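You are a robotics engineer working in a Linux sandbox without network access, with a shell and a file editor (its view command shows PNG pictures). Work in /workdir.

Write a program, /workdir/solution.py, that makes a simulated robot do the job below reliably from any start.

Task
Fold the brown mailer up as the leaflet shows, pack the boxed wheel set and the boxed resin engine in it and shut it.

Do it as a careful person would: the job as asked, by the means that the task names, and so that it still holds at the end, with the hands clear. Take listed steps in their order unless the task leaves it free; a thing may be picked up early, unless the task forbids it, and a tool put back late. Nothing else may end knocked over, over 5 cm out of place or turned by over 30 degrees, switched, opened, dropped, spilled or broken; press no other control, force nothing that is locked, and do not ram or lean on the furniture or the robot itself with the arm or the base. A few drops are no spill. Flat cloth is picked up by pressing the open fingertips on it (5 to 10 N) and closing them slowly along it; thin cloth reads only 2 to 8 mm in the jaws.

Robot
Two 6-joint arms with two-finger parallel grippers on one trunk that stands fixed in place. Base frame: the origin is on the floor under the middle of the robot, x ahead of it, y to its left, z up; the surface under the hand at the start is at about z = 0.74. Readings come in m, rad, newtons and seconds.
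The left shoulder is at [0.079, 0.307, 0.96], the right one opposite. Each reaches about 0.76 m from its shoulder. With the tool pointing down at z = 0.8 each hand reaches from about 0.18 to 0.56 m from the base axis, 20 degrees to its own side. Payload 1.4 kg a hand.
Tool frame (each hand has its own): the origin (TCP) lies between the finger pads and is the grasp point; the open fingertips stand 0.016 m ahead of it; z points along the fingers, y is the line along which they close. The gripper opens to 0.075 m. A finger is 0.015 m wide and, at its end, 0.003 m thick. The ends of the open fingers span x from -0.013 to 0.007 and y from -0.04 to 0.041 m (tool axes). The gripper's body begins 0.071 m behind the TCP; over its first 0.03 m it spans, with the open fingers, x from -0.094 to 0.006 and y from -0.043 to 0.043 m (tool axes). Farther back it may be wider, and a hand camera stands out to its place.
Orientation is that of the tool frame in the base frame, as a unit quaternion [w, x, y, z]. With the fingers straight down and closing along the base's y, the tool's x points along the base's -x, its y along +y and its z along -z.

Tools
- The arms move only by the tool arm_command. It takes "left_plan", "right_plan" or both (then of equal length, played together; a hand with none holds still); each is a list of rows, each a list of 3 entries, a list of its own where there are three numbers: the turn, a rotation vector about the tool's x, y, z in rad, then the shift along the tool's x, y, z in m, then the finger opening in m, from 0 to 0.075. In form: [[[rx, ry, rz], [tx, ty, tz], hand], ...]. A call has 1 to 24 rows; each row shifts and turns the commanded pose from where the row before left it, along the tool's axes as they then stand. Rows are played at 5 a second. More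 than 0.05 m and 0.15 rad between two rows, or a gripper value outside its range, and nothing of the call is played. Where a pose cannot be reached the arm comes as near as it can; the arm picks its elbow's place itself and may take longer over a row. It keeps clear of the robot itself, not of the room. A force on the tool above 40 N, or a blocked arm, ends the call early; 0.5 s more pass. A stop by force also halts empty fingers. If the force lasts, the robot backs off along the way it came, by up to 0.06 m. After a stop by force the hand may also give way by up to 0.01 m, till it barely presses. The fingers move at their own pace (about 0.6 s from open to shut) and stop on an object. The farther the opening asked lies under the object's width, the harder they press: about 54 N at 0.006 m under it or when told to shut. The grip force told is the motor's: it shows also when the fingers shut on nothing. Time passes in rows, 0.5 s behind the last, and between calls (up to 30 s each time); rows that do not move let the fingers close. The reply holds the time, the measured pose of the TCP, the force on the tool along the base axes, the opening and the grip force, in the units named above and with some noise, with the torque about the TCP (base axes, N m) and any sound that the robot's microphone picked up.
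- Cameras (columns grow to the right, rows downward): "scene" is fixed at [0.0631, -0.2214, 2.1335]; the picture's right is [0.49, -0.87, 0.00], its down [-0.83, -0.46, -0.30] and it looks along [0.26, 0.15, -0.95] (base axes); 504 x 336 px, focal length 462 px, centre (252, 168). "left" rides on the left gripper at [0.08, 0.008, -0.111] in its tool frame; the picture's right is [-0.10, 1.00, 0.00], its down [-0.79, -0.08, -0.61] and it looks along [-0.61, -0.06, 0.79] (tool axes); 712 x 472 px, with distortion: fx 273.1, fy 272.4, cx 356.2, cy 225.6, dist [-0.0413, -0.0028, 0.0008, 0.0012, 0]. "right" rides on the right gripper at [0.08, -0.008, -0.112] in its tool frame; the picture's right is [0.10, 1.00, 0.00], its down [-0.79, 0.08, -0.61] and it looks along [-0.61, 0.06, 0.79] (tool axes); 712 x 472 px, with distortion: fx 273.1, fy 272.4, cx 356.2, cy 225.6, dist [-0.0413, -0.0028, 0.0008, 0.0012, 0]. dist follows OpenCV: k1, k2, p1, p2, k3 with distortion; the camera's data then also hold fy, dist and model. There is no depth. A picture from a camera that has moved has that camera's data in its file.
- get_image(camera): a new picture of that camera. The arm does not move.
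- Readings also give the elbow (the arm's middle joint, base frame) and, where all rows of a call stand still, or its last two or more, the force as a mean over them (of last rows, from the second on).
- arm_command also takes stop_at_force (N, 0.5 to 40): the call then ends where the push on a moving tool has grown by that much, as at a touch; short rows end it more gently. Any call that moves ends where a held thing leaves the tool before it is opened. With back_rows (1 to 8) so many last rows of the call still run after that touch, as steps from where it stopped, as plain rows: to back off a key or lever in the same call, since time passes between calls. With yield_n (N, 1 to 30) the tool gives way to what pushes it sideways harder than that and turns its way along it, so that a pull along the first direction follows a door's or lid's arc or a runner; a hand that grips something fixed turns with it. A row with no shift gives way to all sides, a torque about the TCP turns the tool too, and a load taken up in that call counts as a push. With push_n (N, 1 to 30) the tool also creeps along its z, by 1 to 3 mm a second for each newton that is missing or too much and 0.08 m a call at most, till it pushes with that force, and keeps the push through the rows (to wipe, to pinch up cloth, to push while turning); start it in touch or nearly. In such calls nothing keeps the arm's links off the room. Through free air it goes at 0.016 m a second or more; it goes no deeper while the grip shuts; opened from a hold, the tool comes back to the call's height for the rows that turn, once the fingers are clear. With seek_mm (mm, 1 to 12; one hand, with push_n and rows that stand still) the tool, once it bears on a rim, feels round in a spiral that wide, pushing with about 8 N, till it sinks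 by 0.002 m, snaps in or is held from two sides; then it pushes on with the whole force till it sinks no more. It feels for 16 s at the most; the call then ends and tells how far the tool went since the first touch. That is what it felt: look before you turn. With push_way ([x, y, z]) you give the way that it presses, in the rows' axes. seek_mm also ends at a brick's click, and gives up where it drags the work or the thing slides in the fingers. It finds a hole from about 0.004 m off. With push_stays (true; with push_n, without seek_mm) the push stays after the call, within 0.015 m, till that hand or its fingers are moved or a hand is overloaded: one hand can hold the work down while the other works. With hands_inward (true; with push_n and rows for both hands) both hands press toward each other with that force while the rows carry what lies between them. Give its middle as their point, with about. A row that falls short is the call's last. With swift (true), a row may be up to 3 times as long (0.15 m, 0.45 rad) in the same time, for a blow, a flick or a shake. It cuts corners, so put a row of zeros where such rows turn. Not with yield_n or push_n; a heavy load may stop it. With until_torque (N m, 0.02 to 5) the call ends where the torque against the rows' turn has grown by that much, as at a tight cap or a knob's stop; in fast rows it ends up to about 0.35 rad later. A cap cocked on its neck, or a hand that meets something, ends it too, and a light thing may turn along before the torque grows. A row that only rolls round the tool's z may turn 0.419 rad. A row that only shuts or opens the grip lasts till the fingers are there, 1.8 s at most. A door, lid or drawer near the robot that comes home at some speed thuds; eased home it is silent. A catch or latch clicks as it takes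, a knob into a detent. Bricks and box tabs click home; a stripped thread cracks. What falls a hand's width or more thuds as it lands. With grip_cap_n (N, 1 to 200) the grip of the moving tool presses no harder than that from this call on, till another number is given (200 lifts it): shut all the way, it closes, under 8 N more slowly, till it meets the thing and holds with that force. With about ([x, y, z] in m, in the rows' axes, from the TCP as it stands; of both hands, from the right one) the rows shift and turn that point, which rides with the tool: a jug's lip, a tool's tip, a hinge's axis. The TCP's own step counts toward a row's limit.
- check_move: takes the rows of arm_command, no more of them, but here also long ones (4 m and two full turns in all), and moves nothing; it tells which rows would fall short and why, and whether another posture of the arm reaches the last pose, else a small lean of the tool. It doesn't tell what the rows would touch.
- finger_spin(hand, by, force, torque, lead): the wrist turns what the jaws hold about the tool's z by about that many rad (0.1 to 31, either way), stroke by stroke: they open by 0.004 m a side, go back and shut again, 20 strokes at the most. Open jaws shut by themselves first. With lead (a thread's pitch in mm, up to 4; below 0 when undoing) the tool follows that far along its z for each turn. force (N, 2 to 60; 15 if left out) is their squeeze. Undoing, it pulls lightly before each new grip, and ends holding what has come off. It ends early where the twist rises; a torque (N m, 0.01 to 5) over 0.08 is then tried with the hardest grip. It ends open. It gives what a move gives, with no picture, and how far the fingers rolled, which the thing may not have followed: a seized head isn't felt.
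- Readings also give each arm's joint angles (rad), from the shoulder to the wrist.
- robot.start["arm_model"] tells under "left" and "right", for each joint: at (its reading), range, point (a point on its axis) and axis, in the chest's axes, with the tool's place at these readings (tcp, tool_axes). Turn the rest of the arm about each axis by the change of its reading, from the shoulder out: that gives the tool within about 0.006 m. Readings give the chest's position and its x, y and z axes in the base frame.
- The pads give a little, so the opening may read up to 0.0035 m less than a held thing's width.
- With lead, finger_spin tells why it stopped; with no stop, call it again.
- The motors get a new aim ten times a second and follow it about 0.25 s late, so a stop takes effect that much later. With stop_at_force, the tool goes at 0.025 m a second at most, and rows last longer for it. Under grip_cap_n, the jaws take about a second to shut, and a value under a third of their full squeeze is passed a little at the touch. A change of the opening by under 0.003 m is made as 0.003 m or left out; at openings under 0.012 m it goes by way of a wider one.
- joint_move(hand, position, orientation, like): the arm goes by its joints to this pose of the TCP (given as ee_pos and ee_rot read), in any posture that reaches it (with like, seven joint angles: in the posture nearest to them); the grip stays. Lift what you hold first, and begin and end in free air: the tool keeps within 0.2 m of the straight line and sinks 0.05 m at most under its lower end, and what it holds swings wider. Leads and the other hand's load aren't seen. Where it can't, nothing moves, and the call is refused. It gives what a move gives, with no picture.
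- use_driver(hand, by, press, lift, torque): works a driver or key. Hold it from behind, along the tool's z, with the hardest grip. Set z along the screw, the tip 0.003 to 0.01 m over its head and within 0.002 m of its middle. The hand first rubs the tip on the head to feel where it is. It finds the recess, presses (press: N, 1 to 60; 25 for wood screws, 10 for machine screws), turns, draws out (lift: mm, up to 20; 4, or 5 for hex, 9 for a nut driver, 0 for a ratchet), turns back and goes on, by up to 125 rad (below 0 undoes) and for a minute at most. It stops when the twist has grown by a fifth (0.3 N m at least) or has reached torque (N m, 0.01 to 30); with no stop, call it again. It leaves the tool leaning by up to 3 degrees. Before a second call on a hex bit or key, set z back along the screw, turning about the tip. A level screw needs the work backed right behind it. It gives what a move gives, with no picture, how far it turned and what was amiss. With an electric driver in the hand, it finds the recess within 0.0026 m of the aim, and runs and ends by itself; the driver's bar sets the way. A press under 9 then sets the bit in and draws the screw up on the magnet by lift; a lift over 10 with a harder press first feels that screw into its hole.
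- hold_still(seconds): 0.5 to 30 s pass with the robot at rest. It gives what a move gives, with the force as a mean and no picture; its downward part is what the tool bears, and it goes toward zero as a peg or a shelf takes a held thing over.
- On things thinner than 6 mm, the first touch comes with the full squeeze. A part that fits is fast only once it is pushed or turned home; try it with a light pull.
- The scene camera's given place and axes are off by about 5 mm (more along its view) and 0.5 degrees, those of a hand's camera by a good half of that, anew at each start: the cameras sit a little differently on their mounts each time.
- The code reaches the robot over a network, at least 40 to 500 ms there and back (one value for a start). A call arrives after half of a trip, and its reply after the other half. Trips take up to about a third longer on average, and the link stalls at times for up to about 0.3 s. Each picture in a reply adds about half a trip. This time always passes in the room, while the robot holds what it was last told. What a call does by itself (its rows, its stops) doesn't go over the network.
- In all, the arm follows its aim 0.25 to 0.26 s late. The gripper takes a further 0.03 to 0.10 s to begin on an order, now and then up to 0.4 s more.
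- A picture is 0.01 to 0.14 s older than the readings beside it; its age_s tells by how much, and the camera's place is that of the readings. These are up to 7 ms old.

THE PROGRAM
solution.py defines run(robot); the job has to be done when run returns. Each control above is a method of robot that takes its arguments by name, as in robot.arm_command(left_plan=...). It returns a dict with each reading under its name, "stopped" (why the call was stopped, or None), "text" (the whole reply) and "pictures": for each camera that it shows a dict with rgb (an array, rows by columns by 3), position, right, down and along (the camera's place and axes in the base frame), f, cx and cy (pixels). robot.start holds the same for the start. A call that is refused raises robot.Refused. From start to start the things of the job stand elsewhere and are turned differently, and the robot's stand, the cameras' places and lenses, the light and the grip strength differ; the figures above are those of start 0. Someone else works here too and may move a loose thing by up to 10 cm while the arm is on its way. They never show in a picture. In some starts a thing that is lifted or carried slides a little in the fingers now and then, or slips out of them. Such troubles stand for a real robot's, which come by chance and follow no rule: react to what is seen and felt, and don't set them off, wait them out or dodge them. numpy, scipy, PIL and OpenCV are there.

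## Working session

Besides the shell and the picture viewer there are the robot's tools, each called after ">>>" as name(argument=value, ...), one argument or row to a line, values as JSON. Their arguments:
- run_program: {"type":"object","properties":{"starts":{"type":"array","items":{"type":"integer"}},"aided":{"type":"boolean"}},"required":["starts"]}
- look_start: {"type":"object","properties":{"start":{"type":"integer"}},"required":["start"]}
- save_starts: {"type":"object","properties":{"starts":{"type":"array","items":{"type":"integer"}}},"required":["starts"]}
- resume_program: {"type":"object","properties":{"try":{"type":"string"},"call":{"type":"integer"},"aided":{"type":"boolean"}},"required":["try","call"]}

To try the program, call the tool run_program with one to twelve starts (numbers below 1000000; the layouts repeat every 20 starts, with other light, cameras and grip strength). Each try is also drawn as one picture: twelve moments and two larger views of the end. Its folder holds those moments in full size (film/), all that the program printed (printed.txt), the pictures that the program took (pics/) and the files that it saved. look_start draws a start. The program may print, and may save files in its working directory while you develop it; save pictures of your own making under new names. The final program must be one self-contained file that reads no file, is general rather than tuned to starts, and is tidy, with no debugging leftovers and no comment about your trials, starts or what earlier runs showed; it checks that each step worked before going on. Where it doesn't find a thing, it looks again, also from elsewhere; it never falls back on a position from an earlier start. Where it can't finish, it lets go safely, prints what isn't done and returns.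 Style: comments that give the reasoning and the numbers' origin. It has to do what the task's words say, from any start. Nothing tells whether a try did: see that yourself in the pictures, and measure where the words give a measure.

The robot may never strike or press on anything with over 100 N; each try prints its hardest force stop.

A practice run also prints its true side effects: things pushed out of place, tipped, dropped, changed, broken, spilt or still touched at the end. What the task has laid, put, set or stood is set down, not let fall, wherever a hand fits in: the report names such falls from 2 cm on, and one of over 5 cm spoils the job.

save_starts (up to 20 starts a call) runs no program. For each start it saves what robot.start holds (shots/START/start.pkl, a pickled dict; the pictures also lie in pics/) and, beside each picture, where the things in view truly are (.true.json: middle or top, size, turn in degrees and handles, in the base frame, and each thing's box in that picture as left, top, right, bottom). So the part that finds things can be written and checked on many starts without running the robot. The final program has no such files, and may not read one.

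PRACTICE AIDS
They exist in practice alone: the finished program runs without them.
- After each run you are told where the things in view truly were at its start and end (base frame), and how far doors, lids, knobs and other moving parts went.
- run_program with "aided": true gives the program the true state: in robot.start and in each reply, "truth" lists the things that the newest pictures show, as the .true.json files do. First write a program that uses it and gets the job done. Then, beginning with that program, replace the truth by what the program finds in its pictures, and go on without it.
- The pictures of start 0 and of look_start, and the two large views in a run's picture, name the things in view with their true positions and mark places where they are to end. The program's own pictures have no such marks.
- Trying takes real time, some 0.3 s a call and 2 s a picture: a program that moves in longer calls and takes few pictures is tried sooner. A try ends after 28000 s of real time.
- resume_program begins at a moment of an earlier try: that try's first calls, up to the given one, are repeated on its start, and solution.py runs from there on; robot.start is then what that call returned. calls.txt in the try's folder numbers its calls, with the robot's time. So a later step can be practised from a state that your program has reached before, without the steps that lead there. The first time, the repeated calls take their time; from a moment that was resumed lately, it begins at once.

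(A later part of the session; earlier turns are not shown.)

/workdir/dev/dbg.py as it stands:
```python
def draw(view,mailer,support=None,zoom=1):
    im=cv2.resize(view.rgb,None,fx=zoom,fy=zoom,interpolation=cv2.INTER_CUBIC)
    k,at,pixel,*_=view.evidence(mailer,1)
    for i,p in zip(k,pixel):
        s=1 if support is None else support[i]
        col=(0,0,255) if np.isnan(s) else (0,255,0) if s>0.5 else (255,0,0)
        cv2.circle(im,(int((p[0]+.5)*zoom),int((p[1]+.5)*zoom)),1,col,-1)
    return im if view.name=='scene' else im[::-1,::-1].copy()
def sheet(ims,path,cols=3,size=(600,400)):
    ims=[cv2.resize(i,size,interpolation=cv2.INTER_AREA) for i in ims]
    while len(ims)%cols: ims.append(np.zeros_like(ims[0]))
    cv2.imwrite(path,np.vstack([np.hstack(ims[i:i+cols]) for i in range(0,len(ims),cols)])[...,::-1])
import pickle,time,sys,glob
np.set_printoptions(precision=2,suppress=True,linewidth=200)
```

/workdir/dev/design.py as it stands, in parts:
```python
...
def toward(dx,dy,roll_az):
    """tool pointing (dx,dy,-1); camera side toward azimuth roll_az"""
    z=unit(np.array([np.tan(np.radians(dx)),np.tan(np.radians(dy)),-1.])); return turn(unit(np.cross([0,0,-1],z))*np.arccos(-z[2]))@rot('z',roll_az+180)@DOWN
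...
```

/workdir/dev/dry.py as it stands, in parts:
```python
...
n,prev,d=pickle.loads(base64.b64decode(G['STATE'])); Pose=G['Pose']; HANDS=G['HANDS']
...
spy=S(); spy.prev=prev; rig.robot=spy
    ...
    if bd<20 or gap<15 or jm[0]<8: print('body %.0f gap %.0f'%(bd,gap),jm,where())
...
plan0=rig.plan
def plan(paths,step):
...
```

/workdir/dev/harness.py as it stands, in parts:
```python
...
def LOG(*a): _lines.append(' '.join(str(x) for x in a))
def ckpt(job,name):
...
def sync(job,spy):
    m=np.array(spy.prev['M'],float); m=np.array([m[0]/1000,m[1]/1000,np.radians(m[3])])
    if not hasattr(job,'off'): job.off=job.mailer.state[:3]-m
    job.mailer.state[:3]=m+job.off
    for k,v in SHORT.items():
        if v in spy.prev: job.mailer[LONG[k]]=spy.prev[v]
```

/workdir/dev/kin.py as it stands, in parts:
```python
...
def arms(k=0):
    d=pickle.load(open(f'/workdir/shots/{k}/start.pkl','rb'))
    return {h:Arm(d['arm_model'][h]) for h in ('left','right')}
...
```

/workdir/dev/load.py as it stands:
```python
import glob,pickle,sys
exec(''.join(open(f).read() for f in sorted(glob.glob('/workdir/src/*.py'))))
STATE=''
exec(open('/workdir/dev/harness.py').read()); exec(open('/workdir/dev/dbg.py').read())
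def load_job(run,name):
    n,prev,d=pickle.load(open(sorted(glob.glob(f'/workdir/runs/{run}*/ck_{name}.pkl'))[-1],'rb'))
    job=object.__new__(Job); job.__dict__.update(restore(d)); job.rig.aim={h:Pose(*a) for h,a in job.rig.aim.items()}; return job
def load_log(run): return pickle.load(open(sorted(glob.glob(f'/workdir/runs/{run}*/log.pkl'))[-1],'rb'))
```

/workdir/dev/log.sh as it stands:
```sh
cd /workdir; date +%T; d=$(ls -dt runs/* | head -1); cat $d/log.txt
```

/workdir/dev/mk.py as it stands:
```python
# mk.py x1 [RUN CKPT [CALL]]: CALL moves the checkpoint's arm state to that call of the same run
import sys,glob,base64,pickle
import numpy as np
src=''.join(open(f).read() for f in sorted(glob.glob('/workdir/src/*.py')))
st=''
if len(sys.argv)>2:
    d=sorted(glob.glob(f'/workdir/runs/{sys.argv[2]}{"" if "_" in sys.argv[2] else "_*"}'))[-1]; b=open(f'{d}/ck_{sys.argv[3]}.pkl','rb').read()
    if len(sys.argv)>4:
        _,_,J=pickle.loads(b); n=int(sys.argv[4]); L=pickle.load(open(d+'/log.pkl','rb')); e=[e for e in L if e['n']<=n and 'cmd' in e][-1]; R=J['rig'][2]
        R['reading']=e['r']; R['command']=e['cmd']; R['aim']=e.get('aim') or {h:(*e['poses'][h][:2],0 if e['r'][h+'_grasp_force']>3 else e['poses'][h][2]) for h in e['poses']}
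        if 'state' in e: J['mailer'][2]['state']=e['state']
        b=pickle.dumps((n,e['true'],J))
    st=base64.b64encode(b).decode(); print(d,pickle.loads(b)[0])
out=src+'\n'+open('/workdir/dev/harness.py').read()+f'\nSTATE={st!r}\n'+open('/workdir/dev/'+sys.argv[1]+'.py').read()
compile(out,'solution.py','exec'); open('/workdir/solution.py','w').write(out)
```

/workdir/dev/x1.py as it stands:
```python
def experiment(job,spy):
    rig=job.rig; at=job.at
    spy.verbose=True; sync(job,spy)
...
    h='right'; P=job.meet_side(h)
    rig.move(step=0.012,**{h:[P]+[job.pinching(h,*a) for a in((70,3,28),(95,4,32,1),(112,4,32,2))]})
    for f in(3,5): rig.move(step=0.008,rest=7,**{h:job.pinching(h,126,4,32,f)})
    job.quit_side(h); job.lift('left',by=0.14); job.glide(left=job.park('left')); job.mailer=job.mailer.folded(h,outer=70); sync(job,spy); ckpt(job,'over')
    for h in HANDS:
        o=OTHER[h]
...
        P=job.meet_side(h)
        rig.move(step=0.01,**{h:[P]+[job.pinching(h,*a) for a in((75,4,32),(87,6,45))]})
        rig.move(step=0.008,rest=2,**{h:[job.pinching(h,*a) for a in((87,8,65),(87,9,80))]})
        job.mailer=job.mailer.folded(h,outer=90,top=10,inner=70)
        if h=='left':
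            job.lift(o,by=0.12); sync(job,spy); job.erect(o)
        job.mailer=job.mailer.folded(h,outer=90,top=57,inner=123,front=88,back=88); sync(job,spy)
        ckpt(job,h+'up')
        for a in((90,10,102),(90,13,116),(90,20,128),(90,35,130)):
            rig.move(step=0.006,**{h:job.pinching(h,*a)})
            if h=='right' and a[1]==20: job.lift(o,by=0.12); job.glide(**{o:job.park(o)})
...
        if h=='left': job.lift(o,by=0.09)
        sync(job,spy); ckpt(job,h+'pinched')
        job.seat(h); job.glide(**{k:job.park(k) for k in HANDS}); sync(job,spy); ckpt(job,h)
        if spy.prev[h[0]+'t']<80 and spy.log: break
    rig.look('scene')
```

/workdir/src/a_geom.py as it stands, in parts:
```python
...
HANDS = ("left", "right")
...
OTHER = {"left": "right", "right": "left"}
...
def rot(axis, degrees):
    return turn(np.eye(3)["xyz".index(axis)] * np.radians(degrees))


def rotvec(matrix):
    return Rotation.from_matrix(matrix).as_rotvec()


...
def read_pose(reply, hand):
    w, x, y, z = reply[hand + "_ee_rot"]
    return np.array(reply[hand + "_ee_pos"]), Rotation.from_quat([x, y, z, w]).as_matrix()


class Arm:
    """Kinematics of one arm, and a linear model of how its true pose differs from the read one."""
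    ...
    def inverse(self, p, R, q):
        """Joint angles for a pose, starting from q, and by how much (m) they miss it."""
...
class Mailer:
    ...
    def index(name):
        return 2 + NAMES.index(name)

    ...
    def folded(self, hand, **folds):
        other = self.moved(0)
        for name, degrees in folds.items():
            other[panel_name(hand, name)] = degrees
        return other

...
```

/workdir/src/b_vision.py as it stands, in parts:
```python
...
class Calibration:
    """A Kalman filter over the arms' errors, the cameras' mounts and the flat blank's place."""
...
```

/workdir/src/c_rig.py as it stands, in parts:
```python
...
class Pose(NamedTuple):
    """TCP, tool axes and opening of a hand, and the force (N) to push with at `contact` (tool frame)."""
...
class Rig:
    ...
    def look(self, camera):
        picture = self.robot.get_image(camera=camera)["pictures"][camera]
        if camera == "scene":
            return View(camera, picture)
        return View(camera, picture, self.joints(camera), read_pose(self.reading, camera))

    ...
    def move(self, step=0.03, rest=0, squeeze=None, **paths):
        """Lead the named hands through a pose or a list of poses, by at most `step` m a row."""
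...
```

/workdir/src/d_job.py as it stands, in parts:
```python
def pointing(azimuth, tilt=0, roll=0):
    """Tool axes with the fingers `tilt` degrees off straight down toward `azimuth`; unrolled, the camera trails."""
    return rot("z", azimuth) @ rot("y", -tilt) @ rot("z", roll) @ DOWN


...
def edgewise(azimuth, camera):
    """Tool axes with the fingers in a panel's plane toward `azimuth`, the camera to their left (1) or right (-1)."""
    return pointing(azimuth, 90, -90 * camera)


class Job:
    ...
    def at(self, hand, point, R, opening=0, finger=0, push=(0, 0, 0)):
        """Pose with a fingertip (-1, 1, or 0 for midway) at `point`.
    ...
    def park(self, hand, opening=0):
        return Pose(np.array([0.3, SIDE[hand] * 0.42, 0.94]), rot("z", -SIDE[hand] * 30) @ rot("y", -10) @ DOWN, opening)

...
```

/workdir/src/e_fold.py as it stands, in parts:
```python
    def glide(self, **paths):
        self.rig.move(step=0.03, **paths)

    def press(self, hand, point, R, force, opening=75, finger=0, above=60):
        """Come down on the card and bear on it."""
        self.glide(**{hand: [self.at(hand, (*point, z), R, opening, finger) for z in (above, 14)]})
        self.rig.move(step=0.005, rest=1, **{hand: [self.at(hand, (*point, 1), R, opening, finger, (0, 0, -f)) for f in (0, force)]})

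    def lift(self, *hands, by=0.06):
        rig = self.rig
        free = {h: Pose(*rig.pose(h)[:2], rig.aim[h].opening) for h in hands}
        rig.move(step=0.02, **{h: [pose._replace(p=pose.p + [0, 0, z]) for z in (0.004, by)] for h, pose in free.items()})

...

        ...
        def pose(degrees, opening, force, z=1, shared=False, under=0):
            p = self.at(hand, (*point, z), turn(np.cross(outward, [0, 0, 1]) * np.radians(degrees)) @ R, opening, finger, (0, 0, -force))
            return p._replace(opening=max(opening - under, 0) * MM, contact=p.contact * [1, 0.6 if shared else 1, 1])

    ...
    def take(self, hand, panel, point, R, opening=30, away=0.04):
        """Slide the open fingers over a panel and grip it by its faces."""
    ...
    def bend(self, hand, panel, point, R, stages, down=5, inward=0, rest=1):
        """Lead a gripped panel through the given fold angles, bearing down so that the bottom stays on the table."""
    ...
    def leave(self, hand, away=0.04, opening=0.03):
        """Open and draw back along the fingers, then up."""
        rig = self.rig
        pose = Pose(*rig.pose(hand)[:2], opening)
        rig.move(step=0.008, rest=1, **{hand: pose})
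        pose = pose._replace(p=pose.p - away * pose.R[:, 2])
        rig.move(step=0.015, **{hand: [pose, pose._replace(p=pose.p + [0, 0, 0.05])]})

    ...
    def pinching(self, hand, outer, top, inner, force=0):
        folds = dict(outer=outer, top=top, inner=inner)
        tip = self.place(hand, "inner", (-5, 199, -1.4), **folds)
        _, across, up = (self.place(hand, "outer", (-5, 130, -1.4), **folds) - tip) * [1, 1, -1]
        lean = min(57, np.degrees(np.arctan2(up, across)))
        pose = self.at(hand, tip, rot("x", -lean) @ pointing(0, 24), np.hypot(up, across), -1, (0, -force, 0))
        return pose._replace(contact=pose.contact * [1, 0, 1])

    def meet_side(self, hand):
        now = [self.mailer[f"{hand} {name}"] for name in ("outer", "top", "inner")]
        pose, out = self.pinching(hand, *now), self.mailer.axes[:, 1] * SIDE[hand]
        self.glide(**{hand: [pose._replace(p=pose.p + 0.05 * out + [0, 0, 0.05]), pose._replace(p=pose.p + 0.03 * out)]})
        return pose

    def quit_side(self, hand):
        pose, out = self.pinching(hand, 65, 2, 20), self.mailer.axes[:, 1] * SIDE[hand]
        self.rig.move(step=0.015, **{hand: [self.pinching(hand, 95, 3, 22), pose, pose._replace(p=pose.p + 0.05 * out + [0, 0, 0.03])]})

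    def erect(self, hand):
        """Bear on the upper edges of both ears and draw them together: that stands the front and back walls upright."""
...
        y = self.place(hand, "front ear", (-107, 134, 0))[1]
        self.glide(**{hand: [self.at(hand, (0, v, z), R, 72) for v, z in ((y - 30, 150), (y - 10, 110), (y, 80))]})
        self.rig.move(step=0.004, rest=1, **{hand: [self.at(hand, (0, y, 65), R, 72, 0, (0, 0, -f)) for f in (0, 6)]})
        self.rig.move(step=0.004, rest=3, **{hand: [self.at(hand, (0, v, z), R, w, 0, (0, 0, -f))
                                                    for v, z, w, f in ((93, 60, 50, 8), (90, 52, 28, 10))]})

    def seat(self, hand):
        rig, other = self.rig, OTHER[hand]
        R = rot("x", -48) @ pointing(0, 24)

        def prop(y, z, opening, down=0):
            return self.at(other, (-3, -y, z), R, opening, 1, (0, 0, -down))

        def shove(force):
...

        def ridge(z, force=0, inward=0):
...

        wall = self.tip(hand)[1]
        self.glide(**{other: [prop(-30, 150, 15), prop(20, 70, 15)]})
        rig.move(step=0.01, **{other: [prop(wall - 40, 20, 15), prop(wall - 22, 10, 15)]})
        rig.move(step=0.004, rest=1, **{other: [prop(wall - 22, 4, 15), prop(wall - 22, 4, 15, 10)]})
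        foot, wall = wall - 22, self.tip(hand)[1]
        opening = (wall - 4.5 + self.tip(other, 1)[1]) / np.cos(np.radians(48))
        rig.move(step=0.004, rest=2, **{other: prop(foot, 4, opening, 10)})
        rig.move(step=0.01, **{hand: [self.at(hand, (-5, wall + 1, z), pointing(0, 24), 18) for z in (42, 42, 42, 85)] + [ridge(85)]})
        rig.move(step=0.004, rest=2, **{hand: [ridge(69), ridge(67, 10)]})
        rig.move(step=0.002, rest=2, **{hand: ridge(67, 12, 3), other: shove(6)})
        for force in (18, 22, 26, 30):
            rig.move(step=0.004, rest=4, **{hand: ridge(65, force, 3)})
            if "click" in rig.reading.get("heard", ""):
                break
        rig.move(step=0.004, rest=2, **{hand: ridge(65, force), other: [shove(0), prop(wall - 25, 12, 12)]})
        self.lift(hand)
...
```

```bash
cd /workdir; python3 - <<'E'
s=open('src/e_fold.py').read()
s=s.replace('''return self.at(other, (-3, 5 - wall, 22), R, 12, -1, (0, -force, -3))''','''return self.at(other, (-3, 5 - wall, 25), R, 22, -1, (0, -force, -2))''')
s=s.replace('''return self.at(hand, (-22, wall - 3, z), pointing(-90, 15), push=(0, -inward, -force))''','''return self.at(hand, (-28, wall - 3.5, z), toward(22, -6, 180), 2, 0, (0, -inward, -force))''')
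s=s.replace('''[self.at(hand, (-5, wall, z), pointing(0, 24), 22) for z in (38, 38, 38, 85)]})
        self.glide(**{hand: [self.at(hand, (-22, wall + 10, 100), toward(10, -4, 135)), ridge(85)]})''','''[self.at(hand, (-5, wall + 1, z), pointing(0, 24), 18) for z in (42, 42, 42, 85)] + [ridge(85)]})''')
s=s.replace('''    def anchor(self, hand):
        self.press(hand, (-12, 57), pointing(0, 21), 15, 30, above=130)''','''    def anchor(self, hand, y=57):
        self.press(hand, (-12, y), pointing(0, 21), 15, 30, above=130)''')
s=s.replace("R = pointing(-90, 6)","R = pointing(-90, 0)")
open('src/e_fold.py','w').write(s)
s=open('dev/dry.py').read()
s=s.replace("rig.play=play\n","rig.play=play; rig.pose=lambda h:Pose(*rig.aim[h][:2],rig.reading[h+'_grip_width'])\n")
open('dev/dry.py','w').write(s)
s=open('dev/x1.py').read()
s=s.replace("job.anchor(o); sync","job.anchor(o,57 if h=='left' else 40); sync").replace("(-5,90,38)","(-5,90,42)").replace("job.anchor('left')","job.anchor('left',62)")
open('dev/x1.py','w').write(s)
E
python3 dev/mk.py x1 067 raised && python3 dev/dry.py | grep -v "r:F:\|l:F:"
```

```text
/workdir/runs/067_start16 215
near l:lfe:4(u+1@71) self.press(hand, (-12, y), pointing(0, 21), 15, 30
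near l:lfe:4(u+1@71) r:ri:-11(palm@99) rig.move(step=0.012,**{h:[P]+[job.pinching(h,*a) f
near l:lfe:4(u+1@71) r:rfe:-2(u-1@50) for f in(3,5): rig.move(step=0.008,rest=7,**{h:job
body 82 gap 13 (43, 'r3') for f in(3,5): rig.move(step=0.008,rest=7,**{h:job
near l:lfe:4(u+1@71) job.quit_side(h); job.lift('left',by=0.14); job.gl
near l:li:-7(palm@93) rig.move(step=0.01,**{h:[P]+[job.pinching(h,*a) fo
near l:lt:3(f+1@48) l:li:-15(palm@101) rig.move(step=0.008,rest=2,**{h:[job.pinching(h,*a
near r:ri:3(u-1@51) < job.lift(o,by=0.12); sync(job,spy); job.erect(o)
near r:ri:3(u-1@66) < job.lift(o,by=0.12); sync(job,spy); job.erect(o)
body 82 gap -3 (56, 'l4') rig.move(step=0.006,**{h:job.pinching(h,*a)})
body 78 gap 3 (58, 'l4') rig.move(step=0.004,rest=5,**{h:at(h,(-5,90,42),po
body 99 gap 10 (21, 'r4') rig.move(step=0.02, **{h: [pose._replace(p=pose.p  < if h=='left': job.lift(o,by=0.09)
body 80 gap 13 (21, 'r4') self.glide(**{other: [prop(-30, 150, 15), prop(20, < job.seat(h); job.glide(**{k:job.park(k) for k in H
body 54 gap 5 (50, 'r4') rig.move(step=0.002, rest=2, **{hand: ridge(67, 12 < job.seat(h); job.glide(**{k:job.park(k) for k in H
body 44 gap 8 (56, 'l3') rig.move(step=0.004, rest=4, **{hand: ridge(65, fo < job.seat(h); job.glide(**{k:job.park(k) for k in H
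body 38 gap 10 (55, 'l3') rig.move(step=0.004, rest=4, **{hand: ridge(65, fo < job.seat(h); job.glide(**{k:job.park(k) for k in H
body 32 gap 11 (55, 'l3') rig.move(step=0.004, rest=4, **{hand: ridge(65, fo < job.seat(h); job.glide(**{k:job.park(k) for k in H
body 26 gap 11 (54, 'l3') rig.move(step=0.004, rest=4, **{hand: ridge(65, fo < job.seat(h); job.glide(**{k:job.park(k) for k in H
near r:ri:-5(u+1@59) rig.move(step=0.01,**{h:[P]+[job.pinching(h,*a) fo
near r:ri:-1(u+1@84) rig.move(step=0.008,rest=2,**{h:[job.pinching(h,*a
body 45 gap 13 (51, 'r3') rig.move(step=0.002, rest=2, **{hand: ridge(67, 12 < job.seat(h); job.glide(**{k:job.park(k) for k in H
body 34 gap 14 (50, 'r3') rig.move(step=0.004, rest=4, **{hand: ridge(65, fo < job.seat(h); job.glide(**{k:job.park(k) for k in H
body 19 gap 18 (49, 'r3') rig.move(step=0.004, rest=4, **{hand: ridge(65, fo < job.seat(h); job.glide(**{k:job.park(k) for k in H
body 12 gap 18 (48, 'r3') rig.move(step=0.004, rest=4, **{hand: ridge(65, fo < job.seat(h); job.glide(**{k:job.park(k) for k in H
body 9 gap 31 (47, 'r3') rig.move(step=0.004, rest=2, **{hand: ridge(65, fo < job.seat(h); job.glide(**{k:job.park(k) for k in H
body 15 gap 42 (48, 'r3') rig.move(step=0.02, **{h: [pose._replace(p=pose.p  < self.lift(hand)
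dry ok, 182 s
```

```bash
cd /workdir; sed -i 's/R = pointing(-90, 0)/R = pointing(-90, 11)/; s/(-28, wall - 3.5, z), toward(22, -6, 180)/(-22, wall - 3.5, z), toward(20, -7, 190)/; s/(93, 60, 50, 8), (90, 52, 28, 10)/(93, 60, 50, 7), (90, 52, 28, 8)/' src/e_fold.py; python3 dev/mk.py x1 067 raised && python3 dev/dry.py | grep -v "near"
```

```text
/workdir/runs/067_start16 215
body 82 gap 13 (43, 'r3') for f in(3,5): rig.move(step=0.008,rest=7,**{h:job
body 55 gap 10 (50, 'r4') rig.move(step=0.002, rest=2, **{hand: ridge(67, 12 < job.seat(h); job.glide(**{k:job.park(k) for k in H
body 53 gap 11 (57, 'l3') rig.move(step=0.004, rest=4, **{hand: ridge(65, fo < job.seat(h); job.glide(**{k:job.park(k) for k in H
body 17 gap 42 (49, 'r3') rig.move(step=0.004, rest=2, **{hand: ridge(65, fo < job.seat(h); job.glide(**{k:job.park(k) for k in H
dry ok, 182 s
```

>>> resume_program(
  try="067_start16",
  call=215,
  aided=true,
)

```text
start 16: the program ran to its end; ended at 626 s after 43 calls; force stops 0; side effects: none; picture: runs/070_start16/film.png
truly, at the start (base frame, m): brown mailer middle [0.39, -0.045, 0.741], turned -90.0 degrees; boxed wheel set middle [0.571, 0.189, 0.749], turned -130.0 degrees; brown mailer inside top [0.394, -0.045, 0.743], turned -90.0 degrees; boxed resin engine middle [0.573, -0.282, 0.749], turned -49.0 degrees; brown mailer right inner wall middle [0.39, -0.239, 0.741], turned to 0.0 degrees (shut 90.0, open 0.0); brown mailer right wall top middle [0.39, -0.205, 0.741], turned to 0.0 degrees (shut 90.0, open 0.0); brown mailer right front ear middle [0.303, -0.16, 0.741], turned to -0.0 degrees (shut 90.0, open 0.0); brown mailer left inner wall middle [0.389, 0.149, 0.741], turned to 0.0 degrees (shut 90.0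, open 0.0); folded blue t-shirt middle [0.56, 0.653, 0.771], turned -89.0 degrees; brown mailer right outer wall middle [0.39, -0.17, 0.741], turned to -0.0 degrees (shut 90.0, open 0.0); folded blue t-shirt middle [0.563, 0.657, 0.75], turned -91.0 degrees; brown mailer left wall top middle [0.389, 0.115, 0.741], turned to 0.0 degrees (shut 90.0, open 0.0)
truly, at the end (base frame, m): brown mailer middle [0.38, 0.058, 0.741], turned -103.0 degrees; boxed wheel set middle [0.571, 0.189, 0.749], turned -130.0 degrees; brown mailer inside top [0.384, 0.057, 0.743], turned -103.0 degrees; boxed resin engine middle [0.573, -0.282, 0.749], turned -49.0 degrees; brown mailer left wall top middle [0.411, 0.189, 0.793], turned to 10.9 degrees (shut 90.0, open 0.0); brown mailer left inner wall middle [0.407, 0.172, 0.82], turned to 68.7 degrees (shut 90.0, open 0.0); brown mailer left front ear middle [0.359, 0.164, 0.778], turned to 70.5 degrees (shut 90.0, open 0.0); brown mailer left outer wall middle [0.406, 0.168, 0.766], turned to 50.2 degrees (shut 90.0, open 0.0); brown mailer left back ear middle [0.449, 0.143, 0.779], turned to 68.4 degrees (shut 90.0, open 0.0); brown mailer right inner wall middle [0.345, -0.09, 0.822], turned to 20.3 degrees (shut 90.0, open 0.0); brown mailer left lid wing middle [0.51, 0.134, 0.847], turned to -11.4 degrees (shut 90.0, open 0.0); brown mailer right wall top middle [0.348, -0.077, 0.791], turned to 0.8 degrees (shut 90.0, open 0.0); folded blue t-shirt middle [0.56, 0.653, 0.771], turned -89.0 degrees; brown mailer front wall middle [0.314, 0.073, 0.771], turned to 69.2 degrees (shut 90.0, open 0.0); brown mailer right lid wing middle [0.458, -0.069, 0.849], turned to 0.2 degrees (shut 90.0, open 0.0); folded blue t-shirt middle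 [0.563, 0.657, 0.75], turned -91.0 degrees
truly, parts that move: brown mailer right inner wall turns from 90 (shut) to 0 (open) degrees: 0 at the start, 0 to 48.4 on the way, 20.3 at the end; brown mailer right wall top turns from 90 (shut) to 0 (open) degrees: 0 at the start, 0 to 10.1 on the way, 0.8 at the end; brown mailer right front ear turns from 90 (shut) to 0 (open) degrees: -0 at the start, -0 to 151.3 on the way, 81.2 at the end; brown mailer left inner wall turns from 90 (shut) to 0 (open) degrees: 0 at the start, 0 to 119.5 on the way, 68.7 at the end; brown mailer right outer wall turns from 90 (shut) to 0 (open) degrees: -0 at the start, -0 to 112.7 on the way, 47.9 at the end; brown mailer left wall top turns from 90 (shut) to 0 (open) degrees: 0 at the start, -0.8 to 25.4 on the way, 10.9 at the end; brown mailer right back ear turns from 90 (shut) to 0 (open) degrees: 65 at the start, 65 to 147.2 on the way, 66.8 at the end; brown mailer front wall turns from 90 (shut) to 0 (open) degrees: 67.9 at the start, 56.5 to 92.4 on the way, 69.2 at the end
```

```bash
cd /workdir; sh dev/log.sh
```

```text
20:04:00
216  R -19,46,141|-19,77,142 F0.3,-0.1,-0.7 g31/0  
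217  R -96,413,184 F0.4,-0.2,0.0  
218  L -12,46,13|-12,76,13 F0.1,0.0,0.5 g29/0  
219  L -13,48,-0|-13,77,0 F-0.1,-0.2,-14.8 g29/0  
220  R -7,190,86|-7,227,29 F2.6,-4.6,-2.4 g68/0  
221  R -4,45,90|-4,88,40 F2.7,-10.1,-6.8 g66/2 rt=10 ri=46 ro=98 lfe=66 lo=46 rfe=111 rbe=108 lbe=65 F=67 B=65 
222  R -3,25,76|-3,79,38 F3.1,-9.4,-7.7 g66/3 ri=48 ro=111 lfe=65 rfe=149 rbe=145 F=59 B=57 
223  R -3,23,76|-3,77,38 F2.5,-10.7,-6.5 g66/3 rt=9 ri=46 ro=113 rfe=151 rbe=147 F=56 B=55 
224  R -7,178,130|-7,215,73 F0.4,-1.7,-1.0 g69/0 ri=22 F=63 rt=2 B=57 ro=62 rfe=86 rbe=84 
225  L -11,48,140|-11,77,140 F-0.0,-0.2,0.1 g29/0  
226  L -89,431,184 F0.1,0.0,-0.5  
CKPT over 226
227  R -12,107,170|-12,137,170 F-0.3,-0.0,0.2 g30/0  
228  R -14,45,14|-14,75,14 F-0.0,0.0,-0.2 g30/0 rfe=82 
229  R -15,45,1|-15,75,1 F-0.0,-0.0,-15.3 g29/0 rfe=78 
230  L -6,186,84|-6,224,27 F-0.2,0.7,0.4 g68/0  
231  L -3,70,97|-3,105,42 F0.1,0.5,0.4 g65/0 lt=5 li=36 lo=90 lfe=89 lbe=90 
232  L -2,57,82|-1,93,44 F0.8,-0.7,-1.4 g52/1 lt=11 li=52 lo=94 lfe=99 lbe=97 
233  R -14,49,121|-14,79,121 F-0.1,-0.2,-0.4 g30/0 M=(385,-11,0,0,0) li=53 lfe=98 rt=1 rfe=76 
234  R -38,104,79|34,104,79 F-0.2,-0.1,0.5 g71/0 M=(386,-12,0,0,0) lo=93 lfe=96 ro=61 lbe=96 
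235  R -43,108,63|28,108,61 F0.1,-0.2,-4.7 g71/0 M=(386,-12,1,0,0) rbe=79 B~64 
236  R -13,95,44|15,96,44 F-1.3,-0.3,-3.6 g28/0 M=(383,-14,0,-3,0) lt=12 li=56 ro=60 lo=90 rfe=90 lfe=90 lbe=91 F=92 
CKPT leftup 236
237  L -0,56,67|0,94,45 F0.8,-1.6,-3.2 g44/1 M=(383,-15,0,-4,0) lt=14 li=82 
238  L 2,61,58|2,93,46 F1.0,-1.7,-4.1 g33/1 M=(383,-16,0,-4,0) lt=12 li=101 rfe=91 
239  L 2,69,52|2,92,49 F1.3,-1.0,-5.5 g23/7 lt=11 li=120 lbe=90 
240  L 3,66,58|3,89,59 F3.1,2.7,-9.1 g22/56 M=(384,-17,5,-5,3) lt=18 li=117 rfe=95 lbe=91 
241  L 3,72,52|3,92,51 F0.5,1.7,-5.8 g20/46 M=(384,-18,0,-4,0) li=118 rfe=93 lbe=90 
242  R -6,96,135|22,96,135 F-0.3,-0.3,0.0 g28/0 F=84 B=66 
CKPT leftpinched 242
243  R -4,-28,81|-4,-17,69 F0.5,-1.6,-1.2 g16/0 li=117 rfe=86 
244  R 4,-68,31|3,-57,19 F3.6,-10.2,-9.5 g16/0 M=(392,-5,0,-3,0) lt=20 F=83 
245  R 3,-69,26|3,-59,15 F3.4,-9.7,-19.4 g15/4 M=(393,-3,0,-3,0) lt=25 li=115 B=67 
246  R 4,-83,41|2,-47,2 F2.2,-8.7,-18.6 g53/0 M=(393,-1,0,-3,0) li=114 lbe=89 F=82 ro=59 
247  L -21,96,86 F-0.0,1.5,0.1 g2/0 M=(390,7,0,-1,0) li=111 lt=24 lo=89 lfe=89 lw=-11 
248  L -29,101,57 F-0.2,1.8,-5.8 g2/0 M=(390,8,0,-1,0) 
249  L -44,101,39 F-0.3,1.5,1.7 g2/0 R -5,-110,42|-5,-96,24 F-0.0,-3.0,-2.6 g22/0 M=(387,40,0,-1,0) li=109 lt=20 ro=58 
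250  L -49,103,32 F-0.6,1.8,-2.3 g2/0 M=(386,41,0,-1,0) li=113 lo=90 lt=19 
251  L -50,103,29 F-1.2,2.4,-4.2 g2/0 M=(386,41,1,-1,0) li=112 lo=89 lt=21 
252  L -66,112,15 F-1.0,2.9,-1.3 g2/0 M=(379,60,0,-6,0) F=71 li=111 lt=18 
253  L -70,117,12 F-1.8,2.5,-3.8 g2/0 M=(376,64,0,-6,0) F=69 li=112 
254  L -72,126,10 F-1.8,3.8,-3.8 g2/0 R -6,-85,25|-5,-77,16 F0.5,-1.0,-2.1 g12/0 M=(372,70,0,-8,0) li=113 lo=90 rbe=65 rfe=81 ro=45 
255  L -70,126,70 F-0.1,1.1,0.5 g2/0 M=(377,73,1,-11,0) B=66 lfe=71 li=69 lo=51 lbe=69 lt=11 
256  R -3,24,159|-3,32,150 F0.3,-1.2,-1.3 g12/0 M=(380,58,0,-13,0) lfe=70 ri=20 lo=50 rbe=67 lbe=68 ro=48 
257  L -119,436,174 F-0.5,0.4,6.7 R -67,409,185 F0.2,-0.1,-0.7  
CKPT left 257
258 pic scene  
CKPT end 258
```

```bash
cd /workdir; cat dev/why.py; cat > dev/d1.py <<'E'
exec(open('/workdir/dev/load.py').read())
job=load_job('070','end'); L=load_log('070'); np.set_printoptions(precision=1)
for e in L:
    if e['n'] in(217,220,221,223,224,230,231,239,243,244):
        h='left' if e['n'] in(230,231,239) else 'right'; a=job.rig.arms[h]; r=e['r']; q=np.array(r[h+'_joint angles'])[Arm.JOINTS]
        q=a.inverse(*read_pose(r,h),q)[0]; qc=a.inverse(*e['cmd'][h],q)[0]
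        print(e['n'],h,np.degrees(q),np.degrees(qc-q),r[h+'_contact_force'],r[h+'_ft_torque'],r[h+'_elbow'],[ (k,v) for k,v in r.items() if 'allow' in k or 'reach' in k])
print(np.degrees(a.limits).T)
for h in HANDS: print(np.degrees(job.rig.calibration.x[Calibration.ARM[h]][:10]),job.rig.calibration.x[Calibration.ARM[h]][10:13]*1000)
E
python3 dev/d1.py; ls runs/070_start16/film | head -30
```

```text
# contacts and a sketch at logged calls: why.py RUN n n n [az]
exec(open('/workdir/dev/design.py').read())
run=sys.argv[1]; ns=[int(a) for a in sys.argv[2:] if a.isdigit()]; azs=[float(a[3:]) for a in sys.argv if a.startswith('az=')]
j=load_job(run,'end'); ims=[]; poses={h:Pose(*j.rig.aim[h][:3]) for h in HANDS}
for e in load_log(run):
    poses.update({h:Pose(*p) for h,p in e.get('poses',{}).items()})
    if e['n'] not in ns: continue
    t=dict(e['true']); M=t.pop('M'); m=box(M[0]/1000,M[1]/1000,M[3],**{k:v for k,v in t.items() if k in KEY}); m.state[:3]+=getattr(j,'off',0)
    report(e['n'],lim=4,**poses)
    for az in azs: ims.append(render(poses.values(),az=az,el=25,scale=1.1))
if ims: sheet(ims,'v/a.png',min(4,len(ims)),(380,380))
217 right [-24.7  -0.9 112.7  62.9  82.2 -53.7] [ 0.8  0.1 -0.  -0.3 -0.3  0.5] [-1.7, 1.3, -0.6] [-0.03, 0.0, -0.01] [0.075, -0.3072, 1.2239] [("right joints allow a turn about the tool's z of", [3.142, -1.047])]
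220 right [-14.3  29.4 135.3  -6.7  33.   11.8] [ 0.9  1.   0.1 -1.3  0.2  0.9] [0.4, -0.9, 1.4] [0.01, 0.01, 0.01] [0.2049, -0.337, 1.19] [("right joints allow a turn about the tool's z of", [1.92, -2.443])]
221 right [ 16.1  24.2 140.5 -29.7  56.9  41.9] [ 1.9  0.7 -1.7  0.1 -0.4  0.6] [-2.0, -6.2, 2.3] [-0.11, 0.03, 0.02] [0.183, -0.2642, 1.2011] [("right joints allow a turn about the tool's z of", [1.222, -2.967])]
223 right [ 24.9  21.8 132.9 -12.9  72.6  39.2] [ 1.9  0.7 -1.1 -3.5 -3.5  1.3] [-2.0, -6.7, 2.1] [-0.24, 0.07, -0.05] [0.167, -0.2501, 1.205] [("right joints allow a turn about the tool's z of", [1.222, -2.793])]
224 right [-12.   19.3 135.9  -0.8  33.7  15.5] [ 0.3  0.  -1.1  0.6 -0.2  0. ] [-1.9, 2.2, -0.3] [-0.03, -0.04, -0.06] [0.1652, -0.3221, 1.209] [("right joints allow a turn about the tool's z of", [1.745, -2.443])]
230 left [ -9.5  31.1 134.8 -10.5  34.   18.7] [-0.1  0.6  0.2 -0.3  0.2  0.1] [-0.3, 0.0, 2.1] [-0.06, 0.03, -0.04] [0.215, 0.326, 1.186] [("left joints allow a turn about the tool's z of", [2.443, -1.745])]
231 left [ 12.2  30.  138.4 -32.9  47.6  44.9] [ 0.2  0.1  0.3 -0.7  0.4  0.1] [-0.6, 2.1, 3.8] [-0.02, 0.02, -0.06] [0.209, 0.2679, 1.189] [("left joints allow a turn about the tool's z of", [2.967, -1.222])]
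239 left [ 33.6  27.6 113.2  17.7  95.2  30.6] [ 0.4  1.4  0.7 -0.5  0.3  0. ] [-3.1, 1.3, 5.9] [-0.1, 0.02, 0.07] [0.179, 0.2211, 1.194] [("left joints allow a turn about the tool's z of", [2.618, -1.571])]
243 right [ 31.   25.7 133.9 -28.9  71.   55. ] [ 0.4  0.6 -0.7 -0.5  0.3  0.5] [-1.6, -3.2, 1.3] [-0.04, 0.04, 0.03] [0.175, -0.2309, 1.1979] [("right joints allow a turn about the tool's z of", [1.047, -3.142])]
244 right [ 35.4  40.4 127.5 -39.6  74.2  59.1] [ 1.7  1.9 -1.1 -0.2  1.5  0.3] [-4.8, -9.9, 9.3] [0.06, -0.01, 0.06] [0.216, -0.189, 1.1613] [("right joints allow a turn about the tool's z of", [0.873, -3.142])]
[[-148.  -88.    2.  -88.    2. -118.]
 [ 173.  118.  175.   88.  178.  118.]]
[-0.1  0.3 -0.1 -3.7  0.7  0.2  0.  -0.   0.4  0. ] [-9.6 -1.7 -2.8]
[-0.2  0.3  0.3 -0.6  0.1 -0.6 -0.1  0.1  0.6 -0. ] [ 4.8 -1.5 -1.6]
00_516s.png
01_516s.png
02_544s.png
03_544s.png
04_574s.png
05_574s.png
06_605s.png
07_605s.png
08_625s.png
09_625s.png
10_626s.png
11_626s.png
```

```bash
cd /workdir; cat > dev/d1.py <<'E'
exec(open('/workdir/dev/load.py').read())
np.set_printoptions(precision=1)
for run in('067','070'):
  for e in load_log(run):
    if 'cmd' not in e: continue
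    if e['r']['stopped']: print(e['n'],e['r']['stopped'])
    if e['n'] in(191,192,196,197,199,200,205,206,207,216,217,220,224,227,228,233,234,242,243,256,257) and (run=='070' or e['n']<215):
        s=''
        for h in HANDS:
            p,R=read_pose(e['r'],h); pc,Rc=e['cmd'][h]; s+=' | %s at %s d %s rot %s'%(h[0],(p*1000).astype(int),(pc-p)*1000,np.degrees(rotvec(Rc@R.T)))
        print(e['n'],s)
E
python3 dev/d1.py
```

```text
191  | l at [337 -47 768] d [-2.   2.4 -2.5] rot [0.3 0.1 0.1] | r at [ 294 -419  945] d [ 0.7  0.5 -2.5] rot [0.  0.4 0.4]
192  | l at [336 -47 757] d [-18.7  20.5 -32.2] rot [3.8 3.9 0.2] | r at [ 294 -419  945] d [ 0.6  0.5 -2.6] rot [-0.   0.5  0.4]
196  | l at [371  53 768] d [-1.7  1.8 -3.2] rot [0.1 0.3 0.2] | r at [ 295 -419  945] d [ 0.3  0.8 -2.7] rot [-0.   0.5  0.4]
197  | l at [370  53 755] d [-33.6  24.4 -35.3] rot [4.3 6.9 0.2] | r at [ 295 -419  945] d [ 0.3  0.8 -2.8] rot [-0.   0.5  0.4]
199  | l at [370  53 755] d [-33.6  24.4 -35.3] rot [4.3 6.8 0.2] | r at [ 366 -207  778] d [2.  2.1 0.9] rot [-0.2 -0.2  0.4]
200  | l at [370  53 755] d [-33.5  24.9 -35.2] rot [4.7 6.6 0.1] | r at [366 -92 856] d [ 5.9 28.8 -1.8] rot [ 4.5 -1.3  1.3]
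205  | l at [373  53 875] d [ 0.  -0.3  4.6] rot [-0.4 -0.5 -0.2] | r at [ 351 -169  928] d [1.7 2.2 4.1] rot [ 0.3 -0.3  0.1]
206  | l at [299 413 941] d [-3.2 -0.3 -0.5] rot [-0.3 -0.1  0.1] | r at [ 294 -418  944] d [ 0.9 -0.7 -1.8] rot [-0.4  0.4  0.3]
207  | l at [299 414 942] d [-3.2 -0.4 -0.6] rot [-0.3 -0.1  0.1] | r at [368 -68 771] d [ 1.1  1.3 -4. ] rot [-0.2  0.4  0. ]
224 stopped in row 4 (left hand): the held thing left the tool; the commanded pose is now the measured one
216  | l at [354 147 920] d [0.4 0.1 5.2] rot [-0.4 -0.1 -0.1] | r at [365 -70 899] d [1.9 3.6 2.9] rot [ 0.5 -0.4  0.1]
217  | l at [354 147 921] d [0.3 0.1 5. ] rot [-0.4 -0.1 -0.1] | r at [ 292 -420  943] d [ 3.1  3.6 -0.5] rot [ 0.2 -0.3  0.3]
220  | l at [370  59 755] d [-34.1  23.9 -34.6] rot [4.3 6.8 0.1] | r at [ 377 -232  807] d [-0.4  4.9 -4.5] rot [0.1 0.5 0.3]
224  | l at [370  59 755] d [-34.1  23.8 -34.6] rot [4.3 6.8 0.1] | r at [ 377 -219  852] d [4.6 0.8 3.7] rot [ 0.1 -0.5  0.4]
227  | l at [299 411 941] d [-2.5  1.8 -0.5] rot [-0.6 -0.2 -0.2] | r at [ 372 -130  927] d [ 0.7  3.  -0.5] rot [-0.3  0.4  0.2]
228  | l at [299 411 941] d [-2.5  1.7 -0.5] rot [-0.6 -0.2 -0.2] | r at [370 -68 771] d [-0.9  2.1 -3.9] rot [-0.4  0.1  0.1]
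233  | l at [384  78 808] d [-1.9  2.5 -3.2] rot [ 1.  -0.   0.5] | r at [369 -72 879] d [1.5 4.1 3.4] rot [ 0.3 -0.4  0.1]
234  | l at [384  77 808] d [-2.2  2.6 -3.3] rot [0.9 0.1 0.6] | r at [ 383 -113  837] d [ 0.5  2.1 -3.1] rot [0.1 0.4 0.4]
242  | l at [388  75 804] d [-14.4  13.  -14.8] rot [ 4.2  2.7 -0.5] | r at [ 386 -108  893] d [0.9 2.4 4. ] rot [ 0.3 -0.3  0.1]
243  | l at [388  75 804] d [-14.3  13.  -14.8] rot [ 4.2  2.7 -0.5] | r at [380  -5 827] d [2.3 4.2 0.5] rot [ 0.3 -0.3 -0.1]
256  | l at [324 119 827] d [0.5 0.6 3.9] rot [ 1.4 -0.5 -0. ] | r at [377 -56 907] d [1.7 2.3 4.1] rot [ 0.1 -0.5  0.5]
257  | l at [299 416 932] d [-2.5 -2.5  9.4] rot [ 1.2 -0.3 -0.1] | r at [ 292 -420  944] d [3.3 1.2 0.9] rot [-0.3 -0.1  0. ]
```

```bash
cd /workdir; python3 - <<'E'
s=open('src/e_fold.py').read()
i=s.index('    def erect('); j=s.index('    def seat(')
s=s[:i]+'''    def erect(self, hand, wall):
        grip = {"front": ("front ear", (-90, 122), edgewise(-8, -1)), "back": ("back ear", (90, 127), edgewise(-130, -1))}[wall]
        self.take(hand, *grip, 26, 0.045)
        self.bend(hand, *grip, [{wall: 90, wall + "_ear": 90}], down=5)

'''+s[j:]
open('src/e_fold.py','w').write(s)
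E
cat > dev/x1.py <<'E'
def experiment(job,spy):
    rig=job.rig; at=job.at
    sync(job,spy)
    job.lift('right',by=0.14); job.glide(right=job.park('right')); job.anchor('left',62)
    h='right'; P=job.meet_side(h); spy.verbose=True
    rig.move(step=0.012,rest=12,**{h:[P]+[job.pinching(h,*a) for a in((70,3,28),(95,4,32,1),(112,4,32,2),(123,4,32,2.5))]})
    job.quit_side(h); spy.verbose=False; job.lift('left',by=0.14); job.glide(left=job.park('left')); job.mailer=job.mailer.folded(h,outer=62,front_ear=80,back_ear=80,front=63,back=58); sync(job,spy); ckpt(job,'over')
    for h in HANDS:
        o=OTHER[h]
        job.glide(**{o:at(o,(-12,120,170),pointing(0,21),30)}); job.anchor(o,57 if h=='left' else 40); sync(job,spy); LOG(spy.prev)
        P=job.meet_side(h); spy.verbose=True
        rig.move(step=0.01,**{h:[P]+[job.pinching(h,*a) for a in((75,4,32),(87,6,45))]})
        rig.move(step=0.008,rest=2,**{h:[job.pinching(h,*a) for a in((87,8,65),(87,9,80))]})
        job.mailer=job.mailer.folded(h,outer=90,top=10,inner=70)
        if h=='left':
            job.lift(o,by=0.12); sync(job,spy); spy.verbose=False
            job.erect(o,'front'); LOG(spy.prev); job.leave(o,0.03,0.026); sync(job,spy)
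            job.erect(o,'back'); sync(job,spy); spy.verbose=True; LOG(spy.prev)
        job.mailer=job.mailer.folded(h,outer=90,top=57,inner=123,front=88,back=88); sync(job,spy)
        ckpt(job,h+'up')
        for a in((90,10,102),(90,13,116),(90,20,128),(90,35,130)):
            rig.move(step=0.006,**{h:job.pinching(h,*a)})
            if h=='right' and a[1]==20: job.lift(o,by=0.12); job.glide(**{o:job.park(o)})
        rig.move(step=0.004,rest=3,**{h:at(h,(-5,88,42),rot('x',-12)@pointing(0,24),0,0,(0,0,-3))})
        if h=='left':
            job.leave(o,0.02,0.026)
        rig.move(step=0.004,rest=5,**{h:at(h,(-5,90,42),pointing(0,24),0,0,(0,0,-3))})
        sync(job,spy); ckpt(job,h+'pinched')
        if rig.pose(h).opening>0.012: return
        job.seat(h); job.glide(**{k:job.park(k) for k in HANDS}); sync(job,spy); ckpt(job,h); spy.verbose=False
        if spy.prev[h[0]+'t']<80 and spy.log: break
    rig.look('scene')
E
python3 dev/mk.py x1 067 raised && python3 dev/dry.py | grep -v "r:F:\|l:F:"
```

```text
/workdir/runs/067_start16 215
near l:lfe:4(u+1@71) self.press(hand, (-12, y), pointing(0, 21), 15, 30
near l:lfe:4(u+1@71) r:rfe:-2(u-1@48) r:ri:0(u-1@88) rig.move(step=0.012,rest=12,**{h:[P]+[job.pinching
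near l:lfe:4(u+1@71) job.quit_side(h); spy.verbose=False; job.lift('lef
near r:rfe:5(u-1@58) self.press(hand, (-12, y), pointing(0, 21), 15, 30
near r:rfe:1(u-1@71) self.press(hand, (-12, y), pointing(0, 21), 15, 30
near l:li:-7(palm@93) r:rfe:1(u-1@71) rig.move(step=0.01,**{h:[P]+[job.pinching(h,*a) fo
near l:lt:3(f+1@48) l:li:-15(palm@101) r:rfe:1(u-1@71) rig.move(step=0.008,rest=2,**{h:[job.pinching(h,*a
near r:ri:-10(u-1@65) *{hand: pose}) < self.take(hand, *grip, 26, 0.045)
near r:ri:0(u-1@61) =200, **{hand: < self.take(hand, *grip, 26, 0.045)
near r:ri:-3(palm@90) self.bend(hand, *grip, [{wall: 90, wall + "_ear": 
near r:ri:-10(u-1@78) *{hand: pose}) < self.take(hand, *grip, 26, 0.045)
near r:ri:-1(u-1@83) =200, **{hand: < self.take(hand, *grip, 26, 0.045)
near r:ri:-5(palm@94) self.bend(hand, *grip, [{wall: 90, wall + "_ear": 
near r:rt:3(f-1@43) r:ri:-5(palm@94)  rest=1, **{hand: pose}) < job.leave(o,0.02,0.026)
body 79 gap 13 (45, 'r3') rig.move(step=0.01, **{other: [prop(wall - 40, 20, < job.seat(h); job.glide(**{k:job.park(k) for k in H
body 55 gap 10 (50, 'r4') rig.move(step=0.002, rest=2, **{hand: ridge(67, 12 < job.seat(h); job.glide(**{k:job.park(k) for k in H
body 53 gap 11 (57, 'l3') rig.move(step=0.004, rest=4, **{hand: ridge(65, fo < job.seat(h); job.glide(**{k:job.park(k) for k in H
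near r:ri:-7(palm@93) rig.move(step=0.008,rest=2,**{h:[job.pinching(h,*a
body 17 gap 42 (49, 'r3') rig.move(step=0.004, rest=2, **{hand: ridge(65, fo < job.seat(h); job.glide(**{k:job.park(k) for k in H
dry ok, 197 s
```

>>> resume_program(
  try="067_start16",
  call=215,
  aided=true,
)

```text
start 16: the program ran to its end; ended at 637 s after 51 calls; force stops 0; side effects: none; picture: runs/071_start16/film.png
truly, at the start (base frame, m): brown mailer middle [0.39, -0.045, 0.741], turned -90.0 degrees; boxed wheel set middle [0.571, 0.189, 0.749], turned -130.0 degrees; brown mailer inside top [0.394, -0.045, 0.743], turned -90.0 degrees; boxed resin engine middle [0.573, -0.282, 0.749], turned -49.0 degrees; brown mailer right inner wall middle [0.39, -0.239, 0.741], turned to 0.0 degrees (shut 90.0, open 0.0); brown mailer right wall top middle [0.39, -0.205, 0.741], turned to 0.0 degrees (shut 90.0, open 0.0); brown mailer right front ear middle [0.303, -0.16, 0.741], turned to -0.0 degrees (shut 90.0, open 0.0); brown mailer left inner wall middle [0.389, 0.149, 0.741], turned to 0.0 degrees (shut 90.0, open 0.0); folded blue t-shirt middle [0.56, 0.653, 0.771], turned -89.0 degrees; brown mailer right outer wall middle [0.39, -0.17, 0.741], turned to -0.0 degrees (shut 90.0, open 0.0); folded blue t-shirt middle [0.563, 0.657, 0.75], turned -91.0 degrees; brown mailer left wall top middle [0.389, 0.115, 0.741], turned to 0.0 degrees (shut 90.0, open 0.0)
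truly, at the end (base frame, m): brown mailer middle [0.39, -0.01, 0.741], turned -90.0 degrees; boxed wheel set middle [0.571, 0.189, 0.749], turned -130.0 degrees; brown mailer inside top [0.394, -0.01, 0.743], turned -90.0 degrees; boxed resin engine middle [0.573, -0.282, 0.749], turned -49.0 degrees; brown mailer right inner wall middle [0.39, -0.164, 0.82], turned to 20.5 degrees (shut 90.0, open 0.0); brown mailer right wall top middle [0.39, -0.149, 0.789], turned to 0.9 degrees (shut 90.0, open 0.0); brown mailer left wall top middle [0.39, 0.124, 0.793], turned to 38.0 degrees (shut 90.0, open 0.0); brown mailer right outer wall middle [0.39, -0.125, 0.764], turned to 45.5 degrees (shut 90.0, open 0.0); brown mailer right front ear middle [0.352, -0.104, 0.776], turned to 78.8 degrees (shut 90.0, open 0.0); brown mailer left inner wall middle [0.39, 0.095, 0.806], turned to 74.6 degrees (shut 90.0, open 0.0); brown mailer right lid wing middle [0.476, -0.115, 0.856], turned to 0.2 degrees (shut 90.0, open 0.0); brown mailer left outer wall middle [0.39, 0.104, 0.766], turned to 50.2 degrees (shut 90.0, open 0.0); brown mailer left front ear middle [0.352, 0.086, 0.776], turned to 77.1 degrees (shut 90.0, open 0.0); brown mailer right back ear middle [0.43, -0.105, 0.777], turned to 78.1 degrees (shut 90.0, open 0.0); brown mailer left lid wing middle [0.48, 0.095, 0.855], turned to -11.4 degrees (shut 90.0, open 0.0); folded blue t-shirt middle [0.56, 0.653, 0.771], turned -89.0 degrees
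truly, parts that move: brown mailer right inner wall turns from 90 (shut) to 0 (open) degrees: 0 at the start, 0 to 47.8 on the way, 20.5 at the end; brown mailer right wall top turns from 90 (shut) to 0 (open) degrees: 0 at the start, 0 to 9.9 on the way, 0.9 at the end; brown mailer right front ear turns from 90 (shut) to 0 (open) degrees: -0 at the start, -0 to 145 on the way, 78.8 at the end; brown mailer left inner wall turns from 90 (shut) to 0 (open) degrees: 0 at the start, 0 to 130.9 on the way, 74.6 at the end; brown mailer right outer wall turns from 90 (shut) to 0 (open) degrees: -0 at the start, -0 to 108.4 on the way, 45.5 at the end; brown mailer left wall top turns from 90 (shut) to 0 (open) degrees: 0 at the start, -0.8 to 69.4 on the way, 38 at the end; brown mailer right back ear turns from 90 (shut) to 0 (open) degrees: 65 at the start, 65 to 140.1 on the way, 78.1 at the end; brown mailer front wall turns from 90 (shut) to 0 (open) degrees: 67.9 at the start, 60.3 to 89.8 on the way, 78.3 at the end
```

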